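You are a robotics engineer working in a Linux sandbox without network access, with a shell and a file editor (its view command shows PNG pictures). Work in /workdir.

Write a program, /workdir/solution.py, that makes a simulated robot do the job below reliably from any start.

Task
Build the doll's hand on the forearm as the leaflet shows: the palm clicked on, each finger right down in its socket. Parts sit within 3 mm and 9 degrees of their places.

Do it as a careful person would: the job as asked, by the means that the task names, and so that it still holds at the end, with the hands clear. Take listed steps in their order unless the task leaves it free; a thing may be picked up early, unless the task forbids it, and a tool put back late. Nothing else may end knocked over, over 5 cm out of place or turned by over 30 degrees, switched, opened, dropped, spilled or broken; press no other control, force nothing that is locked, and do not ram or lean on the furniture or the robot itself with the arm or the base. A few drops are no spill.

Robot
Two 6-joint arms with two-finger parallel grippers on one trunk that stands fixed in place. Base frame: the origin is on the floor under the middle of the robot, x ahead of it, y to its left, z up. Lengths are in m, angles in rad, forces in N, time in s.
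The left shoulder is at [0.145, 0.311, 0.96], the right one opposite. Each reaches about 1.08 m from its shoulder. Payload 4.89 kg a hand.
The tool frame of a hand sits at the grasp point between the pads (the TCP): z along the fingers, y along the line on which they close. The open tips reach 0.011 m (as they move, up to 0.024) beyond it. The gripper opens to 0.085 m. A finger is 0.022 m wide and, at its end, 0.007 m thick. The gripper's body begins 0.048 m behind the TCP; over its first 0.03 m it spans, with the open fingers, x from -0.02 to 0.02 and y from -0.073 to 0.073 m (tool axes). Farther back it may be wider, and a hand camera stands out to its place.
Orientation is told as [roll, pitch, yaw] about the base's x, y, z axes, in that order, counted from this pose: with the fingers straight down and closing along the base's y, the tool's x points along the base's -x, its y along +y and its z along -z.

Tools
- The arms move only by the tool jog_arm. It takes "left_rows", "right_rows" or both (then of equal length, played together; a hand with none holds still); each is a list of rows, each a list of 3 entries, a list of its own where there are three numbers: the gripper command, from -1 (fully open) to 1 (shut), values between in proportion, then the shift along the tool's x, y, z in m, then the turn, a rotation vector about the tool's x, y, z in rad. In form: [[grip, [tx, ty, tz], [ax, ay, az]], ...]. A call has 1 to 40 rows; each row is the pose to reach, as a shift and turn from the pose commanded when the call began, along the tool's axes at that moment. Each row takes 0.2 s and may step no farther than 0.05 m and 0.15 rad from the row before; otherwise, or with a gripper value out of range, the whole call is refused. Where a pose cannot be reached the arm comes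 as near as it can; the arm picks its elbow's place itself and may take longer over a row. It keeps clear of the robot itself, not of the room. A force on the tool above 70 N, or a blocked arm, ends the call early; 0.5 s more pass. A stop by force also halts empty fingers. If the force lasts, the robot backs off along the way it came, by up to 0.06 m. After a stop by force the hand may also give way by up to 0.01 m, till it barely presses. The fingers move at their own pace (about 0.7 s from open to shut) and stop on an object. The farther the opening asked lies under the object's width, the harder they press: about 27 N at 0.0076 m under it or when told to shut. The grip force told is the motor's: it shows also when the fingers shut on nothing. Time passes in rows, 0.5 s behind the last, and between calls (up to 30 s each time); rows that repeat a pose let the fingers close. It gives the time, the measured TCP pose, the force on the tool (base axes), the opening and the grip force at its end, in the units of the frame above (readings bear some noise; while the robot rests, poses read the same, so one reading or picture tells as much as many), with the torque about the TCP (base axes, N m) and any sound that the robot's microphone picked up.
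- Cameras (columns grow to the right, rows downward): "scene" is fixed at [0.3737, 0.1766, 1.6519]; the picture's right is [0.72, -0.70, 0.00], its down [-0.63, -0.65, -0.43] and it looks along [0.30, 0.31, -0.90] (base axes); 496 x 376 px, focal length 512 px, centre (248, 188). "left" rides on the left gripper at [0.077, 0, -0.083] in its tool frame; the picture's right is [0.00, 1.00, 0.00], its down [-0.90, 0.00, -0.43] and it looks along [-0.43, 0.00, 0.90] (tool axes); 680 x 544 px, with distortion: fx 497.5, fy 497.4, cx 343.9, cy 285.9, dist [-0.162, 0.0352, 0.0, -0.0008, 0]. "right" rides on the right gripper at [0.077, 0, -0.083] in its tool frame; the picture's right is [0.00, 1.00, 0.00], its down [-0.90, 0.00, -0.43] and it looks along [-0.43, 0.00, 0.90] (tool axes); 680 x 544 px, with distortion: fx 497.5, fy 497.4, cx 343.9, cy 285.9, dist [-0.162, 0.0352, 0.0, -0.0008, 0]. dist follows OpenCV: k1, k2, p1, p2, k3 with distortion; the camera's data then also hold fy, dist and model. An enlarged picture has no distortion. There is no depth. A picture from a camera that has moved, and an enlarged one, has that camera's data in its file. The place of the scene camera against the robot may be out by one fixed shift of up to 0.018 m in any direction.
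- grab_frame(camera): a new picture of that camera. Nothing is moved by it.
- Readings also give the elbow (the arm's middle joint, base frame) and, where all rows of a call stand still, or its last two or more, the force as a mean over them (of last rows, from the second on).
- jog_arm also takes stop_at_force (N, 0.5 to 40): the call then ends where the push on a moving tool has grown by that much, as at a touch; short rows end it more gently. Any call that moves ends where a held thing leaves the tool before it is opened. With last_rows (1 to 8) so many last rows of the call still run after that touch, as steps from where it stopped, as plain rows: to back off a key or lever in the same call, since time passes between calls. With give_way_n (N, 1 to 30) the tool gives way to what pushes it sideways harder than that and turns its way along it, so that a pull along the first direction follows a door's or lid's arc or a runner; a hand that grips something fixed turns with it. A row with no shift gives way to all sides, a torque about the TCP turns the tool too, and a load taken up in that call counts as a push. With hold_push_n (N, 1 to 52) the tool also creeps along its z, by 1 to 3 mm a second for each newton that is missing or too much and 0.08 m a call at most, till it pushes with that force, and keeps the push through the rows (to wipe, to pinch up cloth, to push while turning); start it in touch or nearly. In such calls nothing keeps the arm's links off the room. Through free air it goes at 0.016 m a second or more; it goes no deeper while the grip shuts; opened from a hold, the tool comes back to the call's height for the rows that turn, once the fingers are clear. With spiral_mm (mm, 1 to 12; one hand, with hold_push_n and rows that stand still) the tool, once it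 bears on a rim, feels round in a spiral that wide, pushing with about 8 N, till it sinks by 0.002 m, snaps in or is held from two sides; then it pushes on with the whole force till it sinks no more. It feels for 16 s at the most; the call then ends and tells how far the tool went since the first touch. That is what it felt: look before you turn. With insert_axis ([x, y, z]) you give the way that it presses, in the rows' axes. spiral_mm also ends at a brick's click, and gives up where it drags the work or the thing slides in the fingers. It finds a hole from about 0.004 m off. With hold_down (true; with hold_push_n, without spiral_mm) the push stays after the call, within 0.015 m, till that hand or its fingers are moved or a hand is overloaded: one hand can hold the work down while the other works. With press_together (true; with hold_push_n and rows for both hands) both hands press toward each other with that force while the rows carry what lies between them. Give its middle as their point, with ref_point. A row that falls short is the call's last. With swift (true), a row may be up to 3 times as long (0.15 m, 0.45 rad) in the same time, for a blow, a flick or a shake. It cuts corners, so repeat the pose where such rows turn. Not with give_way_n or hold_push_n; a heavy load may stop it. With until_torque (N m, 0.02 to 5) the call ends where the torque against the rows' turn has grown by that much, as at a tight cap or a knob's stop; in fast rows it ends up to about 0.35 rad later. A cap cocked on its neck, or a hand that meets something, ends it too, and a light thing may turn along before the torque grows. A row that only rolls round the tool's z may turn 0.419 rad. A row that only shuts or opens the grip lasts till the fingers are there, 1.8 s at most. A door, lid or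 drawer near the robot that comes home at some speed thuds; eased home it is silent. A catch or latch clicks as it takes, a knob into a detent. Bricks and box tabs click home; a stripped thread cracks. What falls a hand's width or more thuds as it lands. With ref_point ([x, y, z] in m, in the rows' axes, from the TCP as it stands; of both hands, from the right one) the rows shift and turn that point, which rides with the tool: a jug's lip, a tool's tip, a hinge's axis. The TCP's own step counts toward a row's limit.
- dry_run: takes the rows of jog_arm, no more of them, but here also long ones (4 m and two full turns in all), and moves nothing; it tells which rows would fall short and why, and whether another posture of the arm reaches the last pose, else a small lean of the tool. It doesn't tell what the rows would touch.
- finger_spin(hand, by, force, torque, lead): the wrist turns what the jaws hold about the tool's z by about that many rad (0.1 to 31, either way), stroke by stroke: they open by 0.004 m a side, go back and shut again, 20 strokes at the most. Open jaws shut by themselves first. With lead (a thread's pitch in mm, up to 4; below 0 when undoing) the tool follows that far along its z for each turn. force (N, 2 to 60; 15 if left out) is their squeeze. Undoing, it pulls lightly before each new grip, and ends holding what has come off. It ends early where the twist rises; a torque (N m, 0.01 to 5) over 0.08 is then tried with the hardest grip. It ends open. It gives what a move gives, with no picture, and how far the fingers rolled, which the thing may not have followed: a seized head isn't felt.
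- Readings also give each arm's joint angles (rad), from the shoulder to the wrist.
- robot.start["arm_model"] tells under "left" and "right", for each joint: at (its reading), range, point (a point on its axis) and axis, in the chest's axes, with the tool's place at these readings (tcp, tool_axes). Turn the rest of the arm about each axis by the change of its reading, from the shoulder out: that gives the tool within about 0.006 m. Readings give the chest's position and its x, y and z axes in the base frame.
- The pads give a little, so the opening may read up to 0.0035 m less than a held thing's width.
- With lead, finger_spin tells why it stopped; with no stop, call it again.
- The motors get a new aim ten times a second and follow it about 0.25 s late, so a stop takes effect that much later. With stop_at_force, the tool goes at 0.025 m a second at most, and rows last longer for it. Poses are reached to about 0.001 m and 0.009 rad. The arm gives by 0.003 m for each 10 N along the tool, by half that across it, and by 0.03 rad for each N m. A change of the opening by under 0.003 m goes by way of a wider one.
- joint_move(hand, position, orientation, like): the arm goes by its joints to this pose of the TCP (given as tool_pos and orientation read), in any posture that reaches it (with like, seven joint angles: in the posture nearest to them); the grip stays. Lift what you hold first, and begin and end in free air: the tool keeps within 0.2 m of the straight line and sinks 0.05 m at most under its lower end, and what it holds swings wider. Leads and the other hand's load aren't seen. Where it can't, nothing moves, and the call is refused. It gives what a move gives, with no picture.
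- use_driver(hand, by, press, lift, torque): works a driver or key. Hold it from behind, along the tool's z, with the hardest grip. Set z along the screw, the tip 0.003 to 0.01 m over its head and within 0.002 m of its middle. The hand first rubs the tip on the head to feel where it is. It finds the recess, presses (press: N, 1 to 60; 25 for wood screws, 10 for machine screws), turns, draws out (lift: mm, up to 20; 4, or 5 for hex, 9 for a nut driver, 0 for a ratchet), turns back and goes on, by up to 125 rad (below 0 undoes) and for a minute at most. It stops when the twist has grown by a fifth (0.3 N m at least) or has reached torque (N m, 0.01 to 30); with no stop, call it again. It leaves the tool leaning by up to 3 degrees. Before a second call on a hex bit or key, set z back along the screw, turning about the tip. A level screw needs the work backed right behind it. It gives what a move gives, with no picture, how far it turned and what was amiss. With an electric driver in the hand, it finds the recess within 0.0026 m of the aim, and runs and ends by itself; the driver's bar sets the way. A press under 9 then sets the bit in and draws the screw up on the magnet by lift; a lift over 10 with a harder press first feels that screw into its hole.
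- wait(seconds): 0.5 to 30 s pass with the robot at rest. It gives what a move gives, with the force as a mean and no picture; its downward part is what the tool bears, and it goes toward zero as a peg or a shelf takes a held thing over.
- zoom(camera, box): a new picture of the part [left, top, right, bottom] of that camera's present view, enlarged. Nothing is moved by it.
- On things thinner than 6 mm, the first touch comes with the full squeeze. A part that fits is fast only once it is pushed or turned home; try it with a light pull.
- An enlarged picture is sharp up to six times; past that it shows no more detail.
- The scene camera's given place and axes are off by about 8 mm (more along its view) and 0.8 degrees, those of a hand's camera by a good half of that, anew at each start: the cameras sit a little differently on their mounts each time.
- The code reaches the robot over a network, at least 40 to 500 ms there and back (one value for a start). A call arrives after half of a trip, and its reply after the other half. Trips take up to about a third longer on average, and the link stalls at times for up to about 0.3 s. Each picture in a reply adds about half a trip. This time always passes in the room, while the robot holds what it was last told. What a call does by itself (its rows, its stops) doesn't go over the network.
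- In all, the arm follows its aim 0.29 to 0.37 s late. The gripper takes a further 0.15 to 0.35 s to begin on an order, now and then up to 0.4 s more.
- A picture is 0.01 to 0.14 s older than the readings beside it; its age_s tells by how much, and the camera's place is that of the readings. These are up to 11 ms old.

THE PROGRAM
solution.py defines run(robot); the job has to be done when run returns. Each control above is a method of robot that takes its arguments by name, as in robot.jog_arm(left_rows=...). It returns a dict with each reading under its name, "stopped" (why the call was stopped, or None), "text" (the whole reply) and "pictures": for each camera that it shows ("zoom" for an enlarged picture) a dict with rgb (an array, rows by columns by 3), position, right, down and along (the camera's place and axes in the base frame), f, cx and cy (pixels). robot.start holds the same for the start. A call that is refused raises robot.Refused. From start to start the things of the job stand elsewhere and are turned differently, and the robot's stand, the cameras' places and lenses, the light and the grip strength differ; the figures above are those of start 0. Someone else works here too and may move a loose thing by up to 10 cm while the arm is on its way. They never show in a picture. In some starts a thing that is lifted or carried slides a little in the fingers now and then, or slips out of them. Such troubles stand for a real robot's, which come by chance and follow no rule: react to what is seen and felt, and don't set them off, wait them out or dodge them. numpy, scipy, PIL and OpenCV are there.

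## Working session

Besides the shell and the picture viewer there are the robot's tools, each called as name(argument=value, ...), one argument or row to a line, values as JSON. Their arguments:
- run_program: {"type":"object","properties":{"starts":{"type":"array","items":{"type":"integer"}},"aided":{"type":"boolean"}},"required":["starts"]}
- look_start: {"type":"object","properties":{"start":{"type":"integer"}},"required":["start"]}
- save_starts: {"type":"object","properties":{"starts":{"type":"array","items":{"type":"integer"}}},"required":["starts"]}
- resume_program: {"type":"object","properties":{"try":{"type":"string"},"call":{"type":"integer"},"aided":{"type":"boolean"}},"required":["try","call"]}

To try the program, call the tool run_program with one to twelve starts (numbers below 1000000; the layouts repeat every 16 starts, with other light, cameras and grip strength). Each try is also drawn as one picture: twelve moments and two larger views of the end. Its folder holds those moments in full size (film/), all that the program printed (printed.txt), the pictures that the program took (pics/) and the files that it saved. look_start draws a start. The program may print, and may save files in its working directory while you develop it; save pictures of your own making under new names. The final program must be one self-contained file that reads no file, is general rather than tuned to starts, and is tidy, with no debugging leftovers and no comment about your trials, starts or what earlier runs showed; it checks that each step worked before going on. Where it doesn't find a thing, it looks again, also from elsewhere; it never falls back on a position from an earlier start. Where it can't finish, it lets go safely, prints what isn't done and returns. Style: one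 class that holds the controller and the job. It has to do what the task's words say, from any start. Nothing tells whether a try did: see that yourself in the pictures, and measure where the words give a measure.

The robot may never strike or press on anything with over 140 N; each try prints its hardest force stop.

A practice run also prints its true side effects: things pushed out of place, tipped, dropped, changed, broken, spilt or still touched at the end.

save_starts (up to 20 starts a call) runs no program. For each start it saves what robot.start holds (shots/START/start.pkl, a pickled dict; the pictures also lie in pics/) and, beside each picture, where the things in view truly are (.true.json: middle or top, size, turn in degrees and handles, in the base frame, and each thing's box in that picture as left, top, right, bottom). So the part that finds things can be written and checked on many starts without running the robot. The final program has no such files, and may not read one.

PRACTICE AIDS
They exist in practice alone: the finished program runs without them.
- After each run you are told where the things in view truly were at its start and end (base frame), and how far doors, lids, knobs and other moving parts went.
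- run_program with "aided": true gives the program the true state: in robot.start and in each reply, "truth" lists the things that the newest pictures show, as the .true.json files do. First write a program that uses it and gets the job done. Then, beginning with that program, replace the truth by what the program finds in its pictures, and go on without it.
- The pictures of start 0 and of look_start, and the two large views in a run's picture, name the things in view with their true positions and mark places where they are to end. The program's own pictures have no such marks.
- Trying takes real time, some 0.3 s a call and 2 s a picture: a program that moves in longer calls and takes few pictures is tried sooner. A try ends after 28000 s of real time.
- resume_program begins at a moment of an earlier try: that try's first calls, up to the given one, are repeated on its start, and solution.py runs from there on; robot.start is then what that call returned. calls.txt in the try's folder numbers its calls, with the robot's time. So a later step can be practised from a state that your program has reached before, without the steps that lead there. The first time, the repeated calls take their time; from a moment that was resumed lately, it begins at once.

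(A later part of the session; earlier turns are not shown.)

run_program(
  starts=[11],
  aided=true,
)

```text
start 11: the program ran to its end; ended at 4 s after 9 calls; force stops 0; side effects: none; picture: runs/003_start11/film.png
truly, at the start (base frame, m): forearm stand middle [0.825, 0.206, 0.783], turned -162.0 degrees; lace cuff middle [0.717, 0.071, 0.74], turned -175.0 degrees; purple-tipped finger middle [0.934, 0.316, 0.761], turned -146.0 degrees; pink-tipped finger middle [0.894, 0.289, 0.758], turned -146.0 degrees; red-tipped thumb middle [0.939, 0.265, 0.757], turned -146.0 degrees; yellow-tipped finger middle [0.984, 0.242, 0.764], turned -146.0 degrees; gold ring middle [0.66, 0.122, 0.734], turned -22.0 degrees; doll palm middle [0.787, -0.021, 0.754], turned 49.0 degrees; small parts board middle [0.753, 0.112, 0.74], turned -133.0 degrees; finger rack middle [0.939, 0.265, 0.74], turned -146.0 degrees
truly, at the end (base frame, m): forearm stand middle [0.825, 0.206, 0.783], turned -162.0 degrees; lace cuff middle [0.717, 0.071, 0.74], turned -175.0 degrees; purple-tipped finger middle [0.934, 0.316, 0.761], turned -146.0 degrees; pink-tipped finger middle [0.894, 0.289, 0.758], turned -146.0 degrees; red-tipped thumb middle [0.939, 0.265, 0.757], turned -146.0 degrees; green-tipped finger middle [0.945, 0.215, 0.762], turned -146.0 degrees; gold ring middle [0.66, 0.122, 0.734], turned -22.0 degrees; doll palm middle [0.787, -0.021, 0.754], turned 49.0 degrees; small parts board middle [0.753, 0.112, 0.74], turned -133.0 degrees; finger rack middle [0.939, 0.265, 0.74], turned -146.0 degrees
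angles: [-0.22, 0.182, 0.0, 1.902, 2.571, 1.468, -0.192]
left_elbow: [0.139, 0.4295, 1.3778]
right_tool_pos: [0.6172, -0.059, 1.0117]
right_orientation: [0.0, 0.0, 0.0]
right_force: [0.1, -0.7, -0.4]
right_moment: [0.03, -0.05, -0.02]
right_opening: 0.0852
right_grip_force: 0.0
right_joint angles: [0.372, 0.412, 0.0, 1.405, 1.817, 1.571, 0.372]
right_elbow: [0.2159, -0.3503, 1.3468]
left joints allow a turn about the tool's z of: [2.793, -3.142]
chest position: [-0.0003, -0.0001, 0.9601]
chest axes: [[1.0, 0.0, 0.0], [0.0, 1.0, 0.0], [0.0, 0.0, 1.0]]
dict_keys(['stopped', 'text', 't', 'left_tool_pos', 'left_orientation', 'left_force', 'left_moment', 'left_opening', 'left_grip_force', 'left_joint angles', 'left_elbow', 'right_tool_pos', 'right_orientation', 'right_force', 'right_moment', 'right_opening', 'right_grip_force', 'right_joint angles', 'right_elbow', "left joints allow a turn about the tool's z of", 'chest position', 'chest axes', 'truth', 'pictures']) dict_keys([])
taken
1.75 times; it has an f, cx and cy of its own {'position': array([0.5917, 0.3997, 1.0561]), 'right': array([-1.e-03,  1.e+00,  5.e-04]), 'down': array([5.870e-01, 2.000e-04, 8.096e-01]), 'along': array([ 0.8096,  0.0011, -0.587 ]), 'f': 872.9, 'cx': 6.9, 'cy': 27.6, 'age_s': 0.049, 'rgb': (545, 680, 3)}
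t: 4.3
left_tool_pos: [0.6204, 0.4002, 0.919]
left_orientation: [-0.001, -0.005, 0.002]
left_force: [0.2, -0.7, -0.3]
left_moment: [0.0, 0.03, 0.03]
left_opening: 0.0853
left_grip_force: 0.1
left_joint angles: [-0.206, 0.265, 0.0, 1.869, 2.14, 1.569, -0.206]
left_elbow: [0.1713, 0.4359, 1.3696]
right_tool_pos: [0.6174, -0.059, 1.0117]
right_orientation: [0.0, 0.0, 0.0]
right_force: [-0.5, 0.3, 0.3]
right_moment: [-0.02, 0.05, -0.01]
right_opening: 0.0852
right_grip_force: 0.1
right_joint angles: [0.372, 0.412, 0.0, 1.405, 1.817, 1.571, 0.372]
right_elbow: [0.2159, -0.3503, 1.3468]
left joints allow a turn about the tool's z of: [2.793, -3.142]
chest position: [-0.0001, -0.0001, 0.9601]
chest axes: [[1.0, 0.0, -0.0001], [0.0, 1.0, 0.0], [0.0001, 0.0, 1.0]]
dict_keys(['stopped', 'text', 't', 'left_tool_pos', 'left_orientation', 'left_force', 'left_moment', 'left_opening', 'left_grip_force', 'left_joint angles', 'left_elbow', 'right_tool_pos', 'right_orientation', 'right_force', 'right_moment', 'right_opening', 'right_grip_force', 'right_joint angles', 'right_elbow', "left joints allow a turn about the tool's z of", 'chest position', 'chest axes', 'truth', 'pictures']) dict_keys([])
```

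```bash
cd /workdir; ls -R runs/003_start11; head -30 runs/003_start11/printed.txt | cut -c1-600; cat runs/003_start11/calls.txt
```

```text
runs/003_start11:
calls.txt
film
film.png
pics
printed.txt
solution.py

runs/003_start11/film:
00_0s.png
01_0s.png
02_0s.png
03_0s.png
04_0s.png
05_0s.png
06_4s.png
07_4s.png
08_4s.png
09_4s.png
10_4s.png
11_4s.png

runs/003_start11/pics:
000_left.json
000_left.png
000_right.json
000_right.png
000_scene.json
000_scene.png
001_zoom.json
001_zoom.png
003_left.json
003_left.png
004_zoom.json
004_zoom.png
005_zoom.json
005_zoom.png
006_zoom.json
006_zoom.png
007_zoom.json
007_zoom.png
009_left.json
009_left.png
dict_keys(['stopped', 'text', 't', 'left_tool_pos', 'left_orientation', 'left_force', 'left_moment', 'left_opening', 'left_grip_force', 'left_joint angles', 'left_elbow', 'right_tool_pos', 'right_orientation', 'right_force', 'right_moment', 'right_opening', 'right_grip_force', 'right_joint angles', 'right_elbow', 'chest position', 'chest axes', 'truth', 'pictures', 'arm_model'])
['Refused', 'start']
[{'name': 'forearm stand', 'centre': [0.825, 0.206, 0.783], 'size': [0.09, 0.07, 0.107], 'yaw': -162.0, 'tilt': 0, 'foot_top_z': [0.73, 0.837]}, {'name': 'lace cuff', 'centre': [0.717, 0.071, 0.74], 'size': [0.039, 0.039, 0.01], 'yaw': -175.0, 'tilt': 16, 'foot_top_z': [0.727, 0.752]}, {'name': 'purple-tipped finger', 'centre': [0.934, 0.316, 0.761], 'size': [0.008, 0.008, 0.048], 'yaw': -146.0, 'tilt': 0, 'foot_top_z': [0.737, 0.785]}, {'name': 'pink-tipped finger', 'centre': [0.894, 0.289, 0.758], 'size': [0.008, 0.008, 0.042], 'yaw': -146.0, 'tilt': 0, 'foot_top_z': [0.737, 0.779]}, {'name'
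2.76 times; it has an f, cx and cy of its own {'position': array([0.5999, 0.6157, 2.0046]), 'right': array([-0.8347, -0.5508,  0.    ]), 'down': array([-0.5095,  0.7721, -0.3798]), 'along': array([ 0.2092, -0.317 , -0.9251]), 'f': 1423.3, 'cx': 325.2, 'cy': 518.0, 'age_s': 0.026, 'rgb': (376, 496, 3)}
t: 1.9
left_tool_pos: [0.6991, 0.3998, 1.0203]
left_orientation: [0.0, -0.497, 0.002]
left_force: [0.2, 0.0, 0.7]
left_moment: [-0.01, -0.01, 0.0]
left_opening: 0.0853
left_grip_force: 0.2
left_joint angles: [-0.22, 0.182, 0.0, 1.902, 2.571, 1.468, -0.192]
left_elbow: [0.139, 0.4295, 1.3778]
right_tool_pos: [0.6172, -0.059, 1.0117]
right_orientation: [0.0, 0.0, 0.0]
right_force: [0.1, -0.7, -0.4]
right_moment: [0.03, -0.05, -0.02]
right_opening: 0.0852
right_grip_force: 0.0
right_joint angles: [0.372, 0.412, 0.0, 1.405, 1.817, 1.571, 0.372]
right_elbow: [0.2159, -0.3503, 1.3468]
left joints allow a turn about the tool's z of: [2.793, -3.142]
chest position: [-0.0003, -0.0001, 0.9601]
chest axes: [[1.0, 0.0, 0.0], [0.0, 1.0, 0.0], [0.0, 0.0, 1.0]]
dict_keys(['stopped', 'text', 't', 'left_tool_pos', 'left_orientation', 'left_force', 'left_moment', 'left_opening', 'left_grip_force', 'left_joint angles', 'left_elbow', 'right_tool_pos', 'right_orientation', 'right_force', 'right_moment', 'right_opening', 'right_grip_force', 'right_joint angles', 'right_elbow', "left joints allow a turn about the tool's z of", 'chest position', 'chest axes', 'truth', 'pictures']) dict_keys([])
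taken
1.75 times; it has an f, cx and cy of its own {'position': array([0.5917, 0.3997, 1.0561]), 'right': array([-1.e-03,  1.e+00,  5.e-04]), 'down': array([5.870e-01, 2.000e-04, 8.096e-01]), 'along': array([ 0.8096,  0.0011, -0.587 ]), 'f': 872.9, 'cx': 6.9, 'cy': 27.6, 'age_s': 0.049, 'rgb': (545, 680, 3)}
t: 4.3
left_tool_pos: [0.6204, 0.4002, 0.919]
left_orientation: [-0.001, -0.005, 0.002]
1 0.1 s zoom
2 1.9 s jog_arm
3 2.0 s grab_frame
4 2.1 s zoom
5 2.3 s zoom
6 2.4 s zoom
7 2.5 s zoom
8 4.3 s jog_arm
9 4.4 s grab_frame
```

View /workdir/runs/003_start11/film.png

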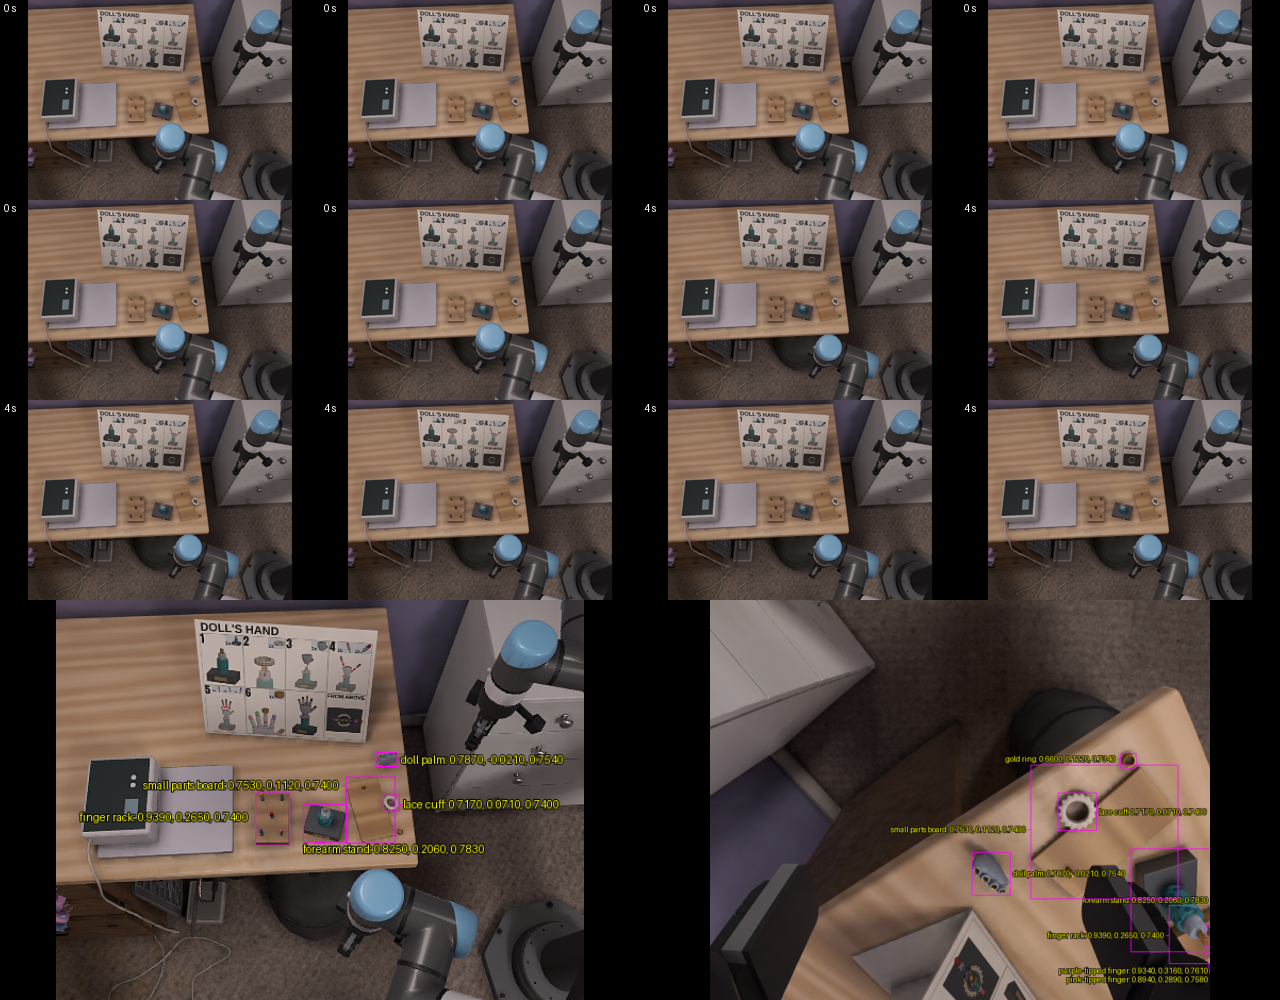

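```bash
cd /workdir; python3 -c "
import cv2
i=cv2.imread('runs/003_start11/pics/001_zoom.png'); cv2.imwrite('v/a.png',cv2.resize(i,None,fx=2.5,fy=2.5,interpolation=cv2.INTER_CUBIC))"
cat > solution.py <<'EOF'
import numpy as np, pickle
from scipy.spatial.transform import Rotation as Rot
R0=np.diag([-1.,1,-1])
def pose(r,h):
    return np.array(r[h+'_tool_pos']), Rot.from_euler('xyz',r[h+'_orientation']).as_matrix()@R0
def run(robot):
    s=robot.start
    st={'r':s}
    def go(h,p,R):
        p0,Ra=pose(st['r'],h)
        d=Ra.T@(np.array(p)-p0); w=Rot.from_matrix(Ra.T@R).as_rotvec()
        n=int(max(np.linalg.norm(d)/0.04,np.linalg.norm(w)/0.12))+1
        rows=[[-1,list(d*(i+1)/n),list(w*(i+1)/n)] for i in range(n)]
        r=robot.jog_arm(**{h+'_rows':rows}); st['r']=r
        print(r[h+'_tool_pos'],r[h+'_orientation'],r['stopped'])
        return r
    R=Rot.from_euler('xyz',[0,-0.75,-0.15]).as_matrix()@R0
    go('left',[0.68,0.36,1.0],R)
    r=robot.grab_frame(camera='left')
    for x in [100,260,420]:
      for y in [40,170]:
        r=robot.zoom(camera='left',box=[x,y,x+190,y+152])
EOF
```

```text
(no output)
```

View /workdir/v/a.png

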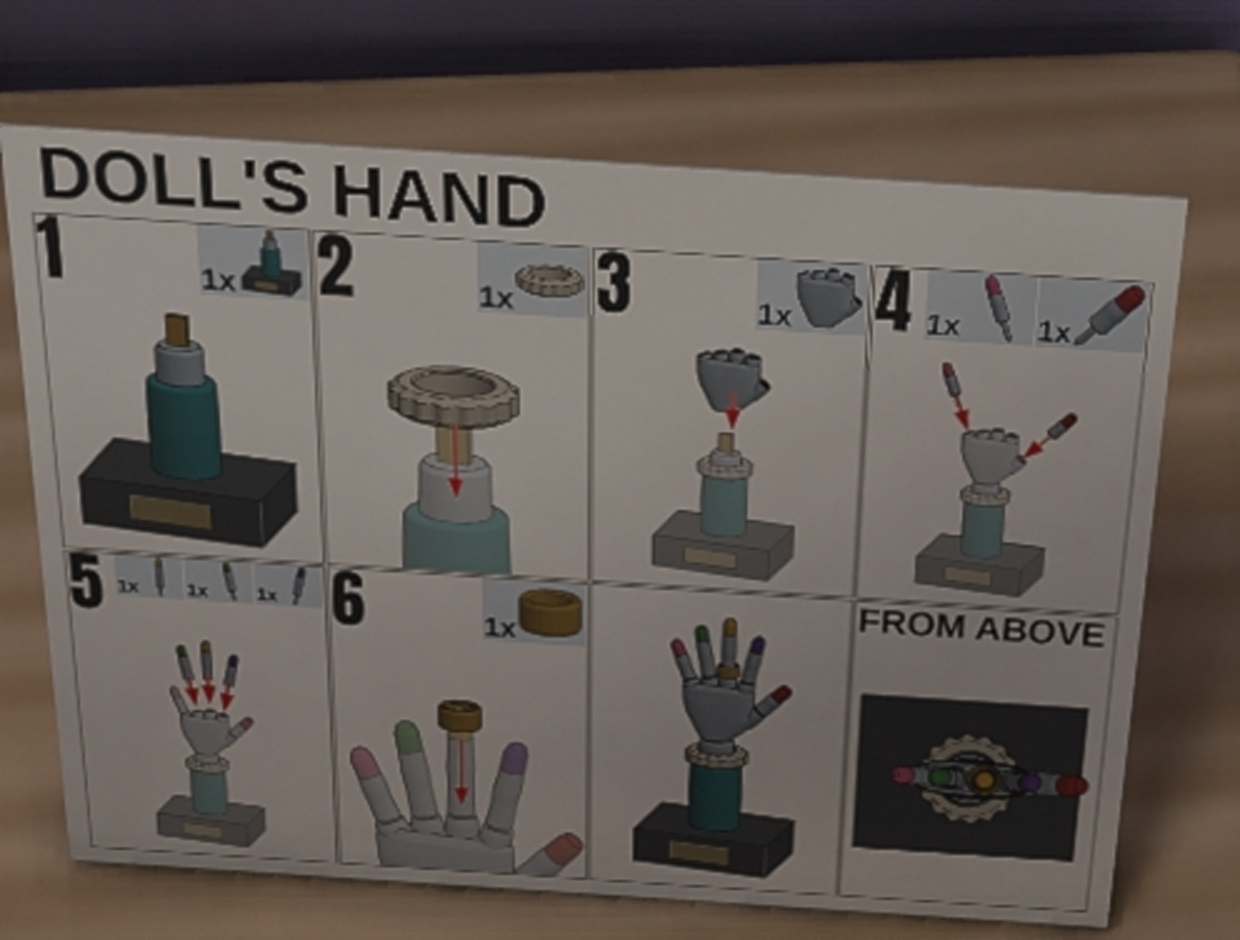

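run_program(
  starts=[2],
)

```text
start 2: the program ran to its end; ended at 8 s after 8 calls; force stops 0; side effects: none; picture: runs/004_start2/film.png
truly, at the start (base frame, m): forearm stand middle [0.662, 0.373, 0.783], turned -99.0 degrees; lace cuff middle [0.637, 0.256, 0.743], turned -104.0 degrees; purple-tipped finger middle [0.646, 0.525, 0.761], turned -103.0 degrees; pink-tipped finger middle [0.636, 0.478, 0.758], turned -103.0 degrees; red-tipped thumb middle [0.685, 0.491, 0.757], turned -103.0 degrees; yellow-tipped finger middle [0.734, 0.505, 0.764], turned -103.0 degrees; green-tipped finger middle [0.723, 0.458, 0.762], turned -103.0 degrees; gold ring middle [0.56, 0.255, 0.742], turned 32.0 degrees; doll palm middle [0.7, 0.207, 0.762], turned -165.0 degrees; small parts board middle [0.641, 0.255, 0.74], turned -104.0 degrees
truly, at the end (base frame, m): forearm stand middle [0.662, 0.373, 0.783], turned -99.0 degrees; lace cuff middle [0.637, 0.256, 0.743], turned -104.0 degrees; purple-tipped finger middle [0.646, 0.525, 0.761], turned -103.0 degrees; red-tipped thumb middle [0.685, 0.491, 0.757], turned -103.0 degrees; yellow-tipped finger middle [0.734, 0.505, 0.764], turned -103.0 degrees; green-tipped finger middle [0.723, 0.458, 0.762], turned -103.0 degrees; gold ring middle [0.56, 0.255, 0.742], turned 32.0 degrees; doll palm middle [0.7, 0.207, 0.762], turned -165.0 degrees; small parts board middle [0.641, 0.255, 0.74], turned -104.0 degrees; finger rack middle [0.685, 0.491, 0.74], turned -103.0 degrees; hand leaflet middle [1.001, 0.402, 0.863], turned -108.0 degrees
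[0.6774, 0.3611, 0.9979] [0.002, -0.75, -0.153] None
```

```bash
cd /workdir; ls runs/004_start2/pics; python3 -c "
import cv2,numpy as np
d='runs/004_start2/pics/'
ims=[cv2.imread(d+f'00{i}_zoom.png') for i in range(3,9)]
print([i.shape for i in ims])
ims=[i[:540,:676] for i in ims]
m=np.hstack([np.vstack(ims[0:2]),np.vstack(ims[2:4]),np.vstack(ims[4:6])])
cv2.imwrite('v/a.png',m[::-1,::-1])
"
```

```text
000_left.json
000_left.png
000_right.json
000_right.png
000_scene.json
000_scene.png
002_left.json
002_left.png
003_zoom.json
003_zoom.png
004_zoom.json
004_zoom.png
005_zoom.json
005_zoom.png
007_zoom.json
007_zoom.png
008_zoom.json
008_zoom.png
009_zoom.json
009_zoom.png[ WARN:0@0.085] global loadsave.cpp:275 findDecoder imread_('runs/004_start2/pics/006_zoom.png'): can't open/read file: check file path/integrity
Traceback (most recent call last):
  File "<string>", line 5, in <module>
    print([i.shape for i in ims])
           ^^^^^^^
AttributeError: 'NoneType' object has no attribute 'shape'
```

View /workdir/v/a.png

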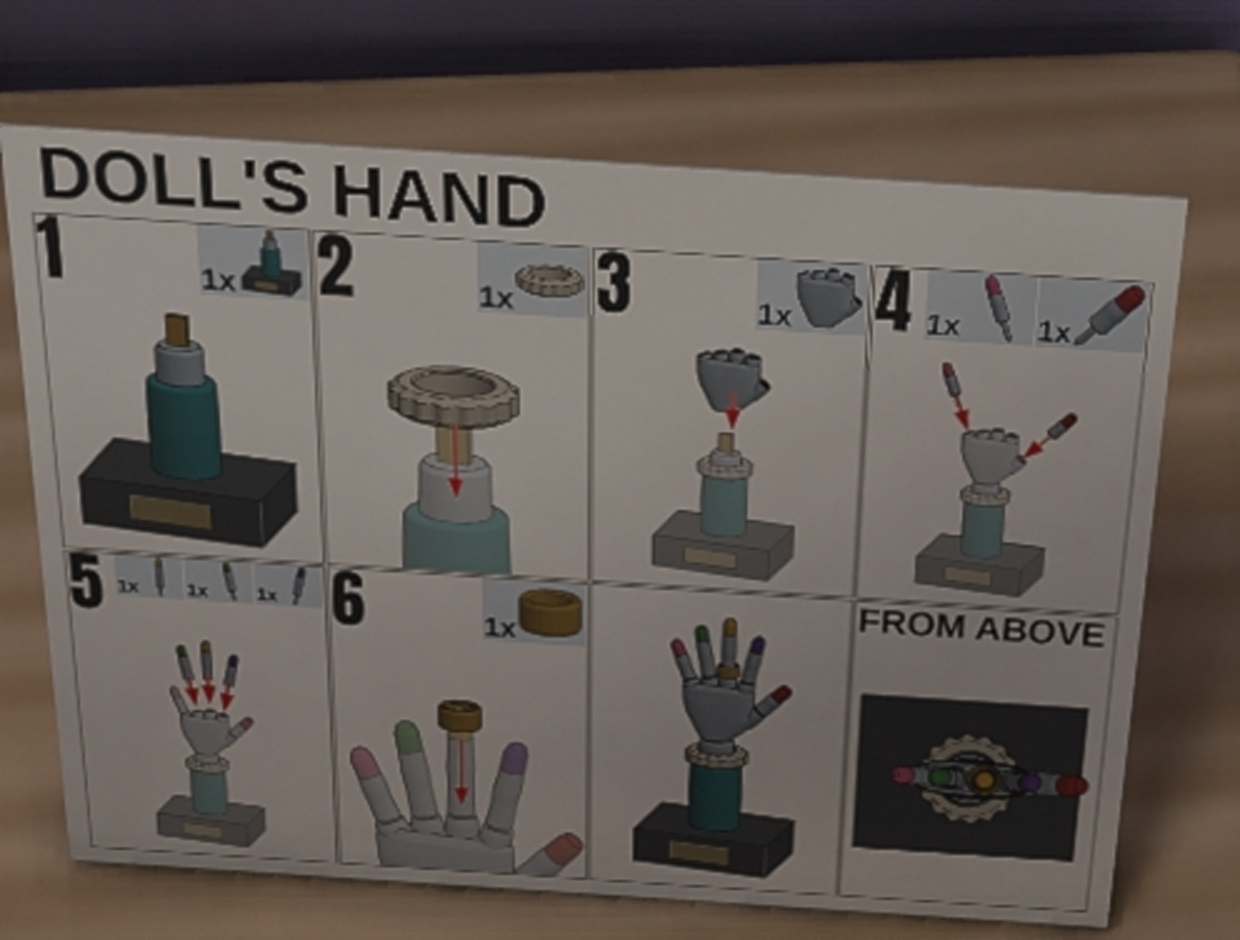

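View /workdir/runs/004_start2/pics/002_left.png

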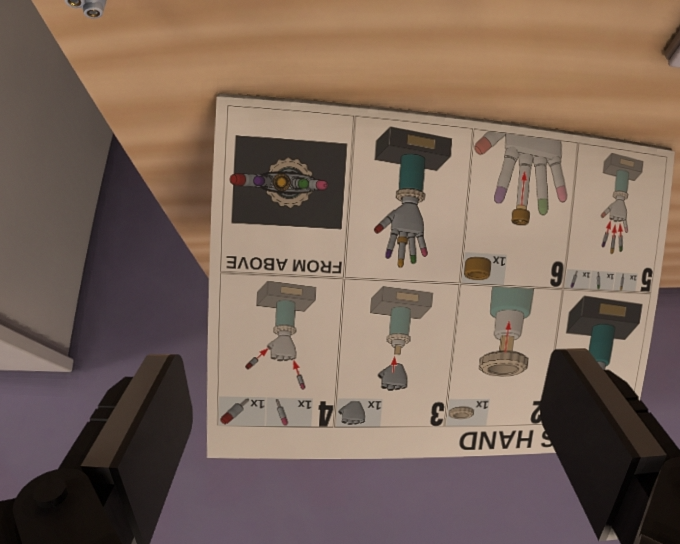

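```bash
cd /workdir; mkdir -p dev; cat > dev/lib.py <<'EOF'
import numpy as np, pickle, time
from scipy.spatial.transform import Rotation as Rot
R0=np.diag([-1.,1,-1])
CAMP=np.array([0.077,0,-0.083])
ca,sa=0.9025,0.4307
CAMR=np.array([[0,1,0],[-ca,0,-sa],[-sa,0,ca]]).T
def unit(v): v=np.array(v,float); return v/np.linalg.norm(v)
def rz(a): return Rot.from_rotvec([0,0,a]).as_matrix()
def ry(a): return Rot.from_rotvec([0,a,0]).as_matrix()
def rx(a): return Rot.from_rotvec([a,0,0]).as_matrix()
class Dev:
    def __init__(s,robot):
        s.robot=robot; s.r=robot.start; s.grip={'left':-1,'right':-1}; s.log=[]; s.T={}; s.upd(robot.start)
    def upd(s,r):
        for t in r.get('truth') or []: s.T[t['name']]=t
        if 'left_tool_pos' in r: s.r=r
        return r
    def pose(s,h):
        return np.array(s.r[h+'_tool_pos']), Rot.from_euler('xyz',s.r[h+'_orientation']).as_matrix()@R0
    def go(s,h,p,R,step=0.04,hold=1,**kw):
        p0,Ra=s.pose(h)
        d=Ra.T@(np.array(p)-p0); w=Rot.from_matrix(Ra.T@R).as_rotvec()
        n=min(40-hold,int(max(np.linalg.norm(d)/step,np.linalg.norm(w)/0.13))+1)
        rows=[[s.grip[h],list(d*(i+1)/n),list(w*(i+1)/n)] for i in range(n)]
        rows+=[rows[-1]]*hold
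        r=s.upd(s.robot.jog_arm(**{h+'_rows':rows},**kw))
        p1,R1=s.pose(h)
        print(h,'go',np.round(p,4),'err mm',np.round((p1-p)*1e3,1),np.round(Rot.from_matrix(R1@R.T).as_rotvec(),4),'F',r[h+'_force'],'op',r[h+'_opening'],r['stopped'],r.get('sound',''))
        return r
    def setgrip(s,h,g,n=3):
        s.grip[h]=g
        r=s.upd(s.robot.jog_arm(**{h+'_rows':[[g,[0,0,0],[0,0,0]]]*n}))
        print(h,'grip',g,r[h+'_opening'],r[h+'_grip_force'],r[h+'_force'],r['stopped'])
        return r
    def view(s,h,P,az,el,dist):
        # az: horizontal heading of the view, el: angle of the view from straight down
        R=rz(az)@ry(-(el-np.arcsin(sa)))@R0
        along=R@CAMR[:,2]
        return np.array(P)-dist*along-R@CAMP,R
    def zoom(s,h,P,k,tag):
        p,R=s.pose(h); q=(R@CAMR).T@(np.array(P)-p-R@CAMP)
        x,y=q[0]/q[2],q[1]/q[2]; r2=x*x+y*y; g=1-0.162*r2+0.035*r2*r2
        u,v=344+497.5*x*g,286+497.5*y*g
        w,hh=340/k,272/k
        u=min(max(u,w),680-w); v=min(max(v,hh),544-hh)
        r=s.upd(s.robot.zoom(camera=h,box=[int(u-w),int(v-hh),int(u+w),int(v+hh)]))
        s.log.append(dict(tag=tag,pic=r['pictures']['zoom'],hand=h,pose=s.pose(h),T=dict(s.T)))
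        return r
    def grab(s,h,tag):
        r=s.upd(s.robot.grab_frame(camera=h))
        s.log.append(dict(tag=tag,pic=r['pictures'][h],hand=h,pose=s.pose(h) if h!='scene' else None,T=dict(s.T)))
        return r
    def save(s):
        pickle.dump(s.log,open('log.pkl','wb'))
EOF
cat > dev/p1.py <<'EOF'
def run(robot):
    d=Dev(robot)
    S=np.array([0.662,0.373,0.80]); PA=np.array([0.7,0.207,0.762]); RK=np.array([0.685,0.491,0.76])
    d.go('right',[0.45,-0.2,1.05],R0)
    def shot(P,az,el,dist,k,tag):
        p,R=d.view('left',P,np.radians(az),np.radians(el),dist)
        d.go('left',p,R,hold=2)
        r=d.zoom('left',P,k,tag); return r
    r=shot(S,-9,55,0.28,3,'stand_front'); print(r.keys(), r['text'])
    shot(S+[0,0,.025],-9,0,0.22,6,'stand_top')
    shot(S+[0,0,.02],-9,80,0.28,6,'stand_side')
    shot(RK,-13,60,0.30,3,'rack')
    shot(RK,-13,0,0.28,2,'racktop')
    shot(PA,-75,25,0.25,6,'palm25')
    shot(PA,-75,0,0.23,6,'palmtop')
    shot(PA,-75,55,0.25,6,'palm55')
    shot(PA,15,55,0.25,6,'palm_end')
    shot([0.637,0.256,0.743],0,40,0.25,6,'cuff')
    shot([0.56,0.255,0.742],0,30,0.25,6,'ring')
    shot([0.64,0.255,0.742],0,10,0.28,1.8,'board')
    d.save()
EOF
cat dev/lib.py dev/p1.py > solution.py
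cat > dev/sheet.py <<'EOF'
import sys,pickle,numpy as np,cv2,glob
def sheet(ims,tags,out,cols=3,w=600,flip=False):
    h=int(w*0.8); T=[]
    for im,t in zip(ims,tags):
        if flip: im=im[::-1,::-1]
        s=min(w/im.shape[1],h/im.shape[0])
        a=cv2.resize(np.ascontiguousarray(im),None,fx=s,fy=s,interpolation=cv2.INTER_AREA if s<1 else cv2.INTER_CUBIC)
        b=np.zeros((h,w,3),np.uint8); b[:a.shape[0],:a.shape[1]]=a[:h,:w]
        cv2.putText(b,str(t),(5,18),0,0.55,(255,255,0),1); T.append(b)
    while len(T)%cols: T.append(np.zeros((h,w,3),np.uint8))
    cv2.imwrite(out,np.vstack([np.hstack(T[i:i+cols]) for i in range(0,len(T),cols)])[...,::-1])
def load(n): return pickle.load(open(glob.glob(f'/workdir/runs/{n}*/log.pkl')[0],'rb'))
if __name__=='__main__':
    L=load(sys.argv[1]); idx=eval(sys.argv[2]) if len(sys.argv)>2 else range(len(L))
    cols=int(sys.argv[3]) if len(sys.argv)>3 else 3; w=int(sys.argv[4]) if len(sys.argv)>4 else 600
    sheet([L[i]['pic']['rgb'] for i in idx],[f"{i} {L[i]['tag']}" for i in idx],'/workdir/v/a.png',cols,w,True)
EOF
```

```text
(no output)
```

run_program(
  starts=[2],
  aided=true,
)

```text
start 2: the program ran to its end; ended at 45 s after 25 calls; force stops 0; side effects: none; picture: runs/005_start2/film.png
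truly, at the start (base frame, m): forearm stand middle [0.662, 0.373, 0.783], turned -99.0 degrees; lace cuff middle [0.637, 0.256, 0.743], turned -104.0 degrees; purple-tipped finger middle [0.646, 0.525, 0.761], turned -103.0 degrees; pink-tipped finger middle [0.636, 0.478, 0.758], turned -103.0 degrees; red-tipped thumb middle [0.685, 0.491, 0.757], turned -103.0 degrees; yellow-tipped finger middle [0.734, 0.505, 0.764], turned -103.0 degrees; green-tipped finger middle [0.723, 0.458, 0.762], turned -103.0 degrees; gold ring middle [0.56, 0.255, 0.742], turned 32.0 degrees; doll palm middle [0.7, 0.207, 0.762], turned -165.0 degrees; small parts board middle [0.641, 0.255, 0.74], turned -104.0 degrees
truly, at the end (base frame, m): forearm stand middle [0.662, 0.373, 0.783], turned -99.0 degrees; lace cuff middle [0.637, 0.256, 0.743], turned -104.0 degrees; purple-tipped finger middle [0.646, 0.525, 0.761], turned -103.0 degrees; pink-tipped finger middle [0.636, 0.478, 0.758], turned -103.0 degrees; red-tipped thumb middle [0.685, 0.491, 0.757], turned -103.0 degrees; yellow-tipped finger middle [0.734, 0.505, 0.764], turned -103.0 degrees; green-tipped finger middle [0.723, 0.458, 0.762], turned -103.0 degrees; gold ring middle [0.56, 0.255, 0.742], turned 32.0 degrees; doll palm middle [0.7, 0.207, 0.762], turned -165.0 degrees; small parts board middle [0.641, 0.255, 0.74], turned -104.0 degrees; finger rack middle [0.685, 0.491, 0.74], turned -103.0 degrees; hand leaflet middle [1.001, 0.402, 0.863], turned -108.0 degrees
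right go [ 0.45 -0.2   1.05] err mm [-2.7 -0.1 -1.5] [0.002 0.    0.002] F [-0.5, 0.4, 0.7] op 0.085 None 
left go [0.542  0.392  0.9263] err mm [ 1.   1.5 -1. ] [-0.0011  0.0039 -0.0009] F [-0.4, 0.3, 0.2] op 0.0849 None 
dict_keys(['stopped', 'text', '2.95 times; it has an f, cx and cy of its own', 'truth', 'pictures']) 2.95 times; it has an f, cx and cy of its own
left go [0.6953 0.3677 0.9369] err mm [-0.7 -1.5  2. ] [ 0.0008 -0.0065 -0.0008] F [0.0, 0.6, 0.5] op 0.0849 None 
left go [0.5006 0.3986 0.8831] err mm [ 3.1 -1.9  1. ] [ 0.0068  0.0354 -0.0003] F [-0.9, -1.0, 0.3] op 0.0849 None 
left go [0.5395 0.5246 0.8852] err mm [ 0.8  2.1 -0.2] [0.0004 0.0019 0.0029] F [-0.3, 0.2, -0.7] op 0.0849 None 
left go [0.7179 0.4834 0.9319] err mm [ 1.  -0.8  0.5] [-0.0034 -0.0067 -0.0013] F [-0.2, -0.3, -0.2] op 0.0849 None 
left go [0.6924 0.2354 0.9049] err mm [-2.  -2.8  1.2] [-0.0009 -0.0002  0.001 ] F [0.1, -0.4, -1.2] op 0.0849 None 
left go [0.7087 0.1744 0.8839] err mm [-0.4  1.2 -0. ] [0.0007 0.0039 0.0017] F [0.3, 0.0, -0.5] op 0.0849 None 
left go [0.6749 0.3006 0.871 ] err mm [-0.4  1.9  0.6] [ 0.0021 -0.0013 -0.001 ] F [0.7, -0.2, -0.1] op 0.0849 None 
left go [0.6064 0.1819 0.871 ] err mm [ 1.5  0.9 -1. ] [ 0.0038  0.0027 -0.0013] F [0.1, -0.3, -0.7] op 0.0849 None 
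left go [0.5716 0.256  0.8734] err mm [-0.5 -0.4  0.3] [-0.0019 -0.0041 -0.0025] F [0.2, 0.3, -0.9] op 0.0849 None 
left go [0.5183 0.255  0.8818] err mm [-0.9  0.   0.9] [-0.002   0.0013  0.0068] F [-0.1, 1.0, -0.8] op 0.0849 None 
left go [0.6434 0.255  0.9172] err mm [ 3.8 -3.2 -2.2] [-0.0019  0.0013 -0.0015] F [0.6, -0.5, -0.8] op 0.0849 None
```

```bash
cd /workdir; python3 dev/sheet.py 005 "range(6)" 3 660; cp v/a.png v/b.png;  python3 dev/sheet.py 005 "range(6,12)" 3 660
```

```text
(no output)
```

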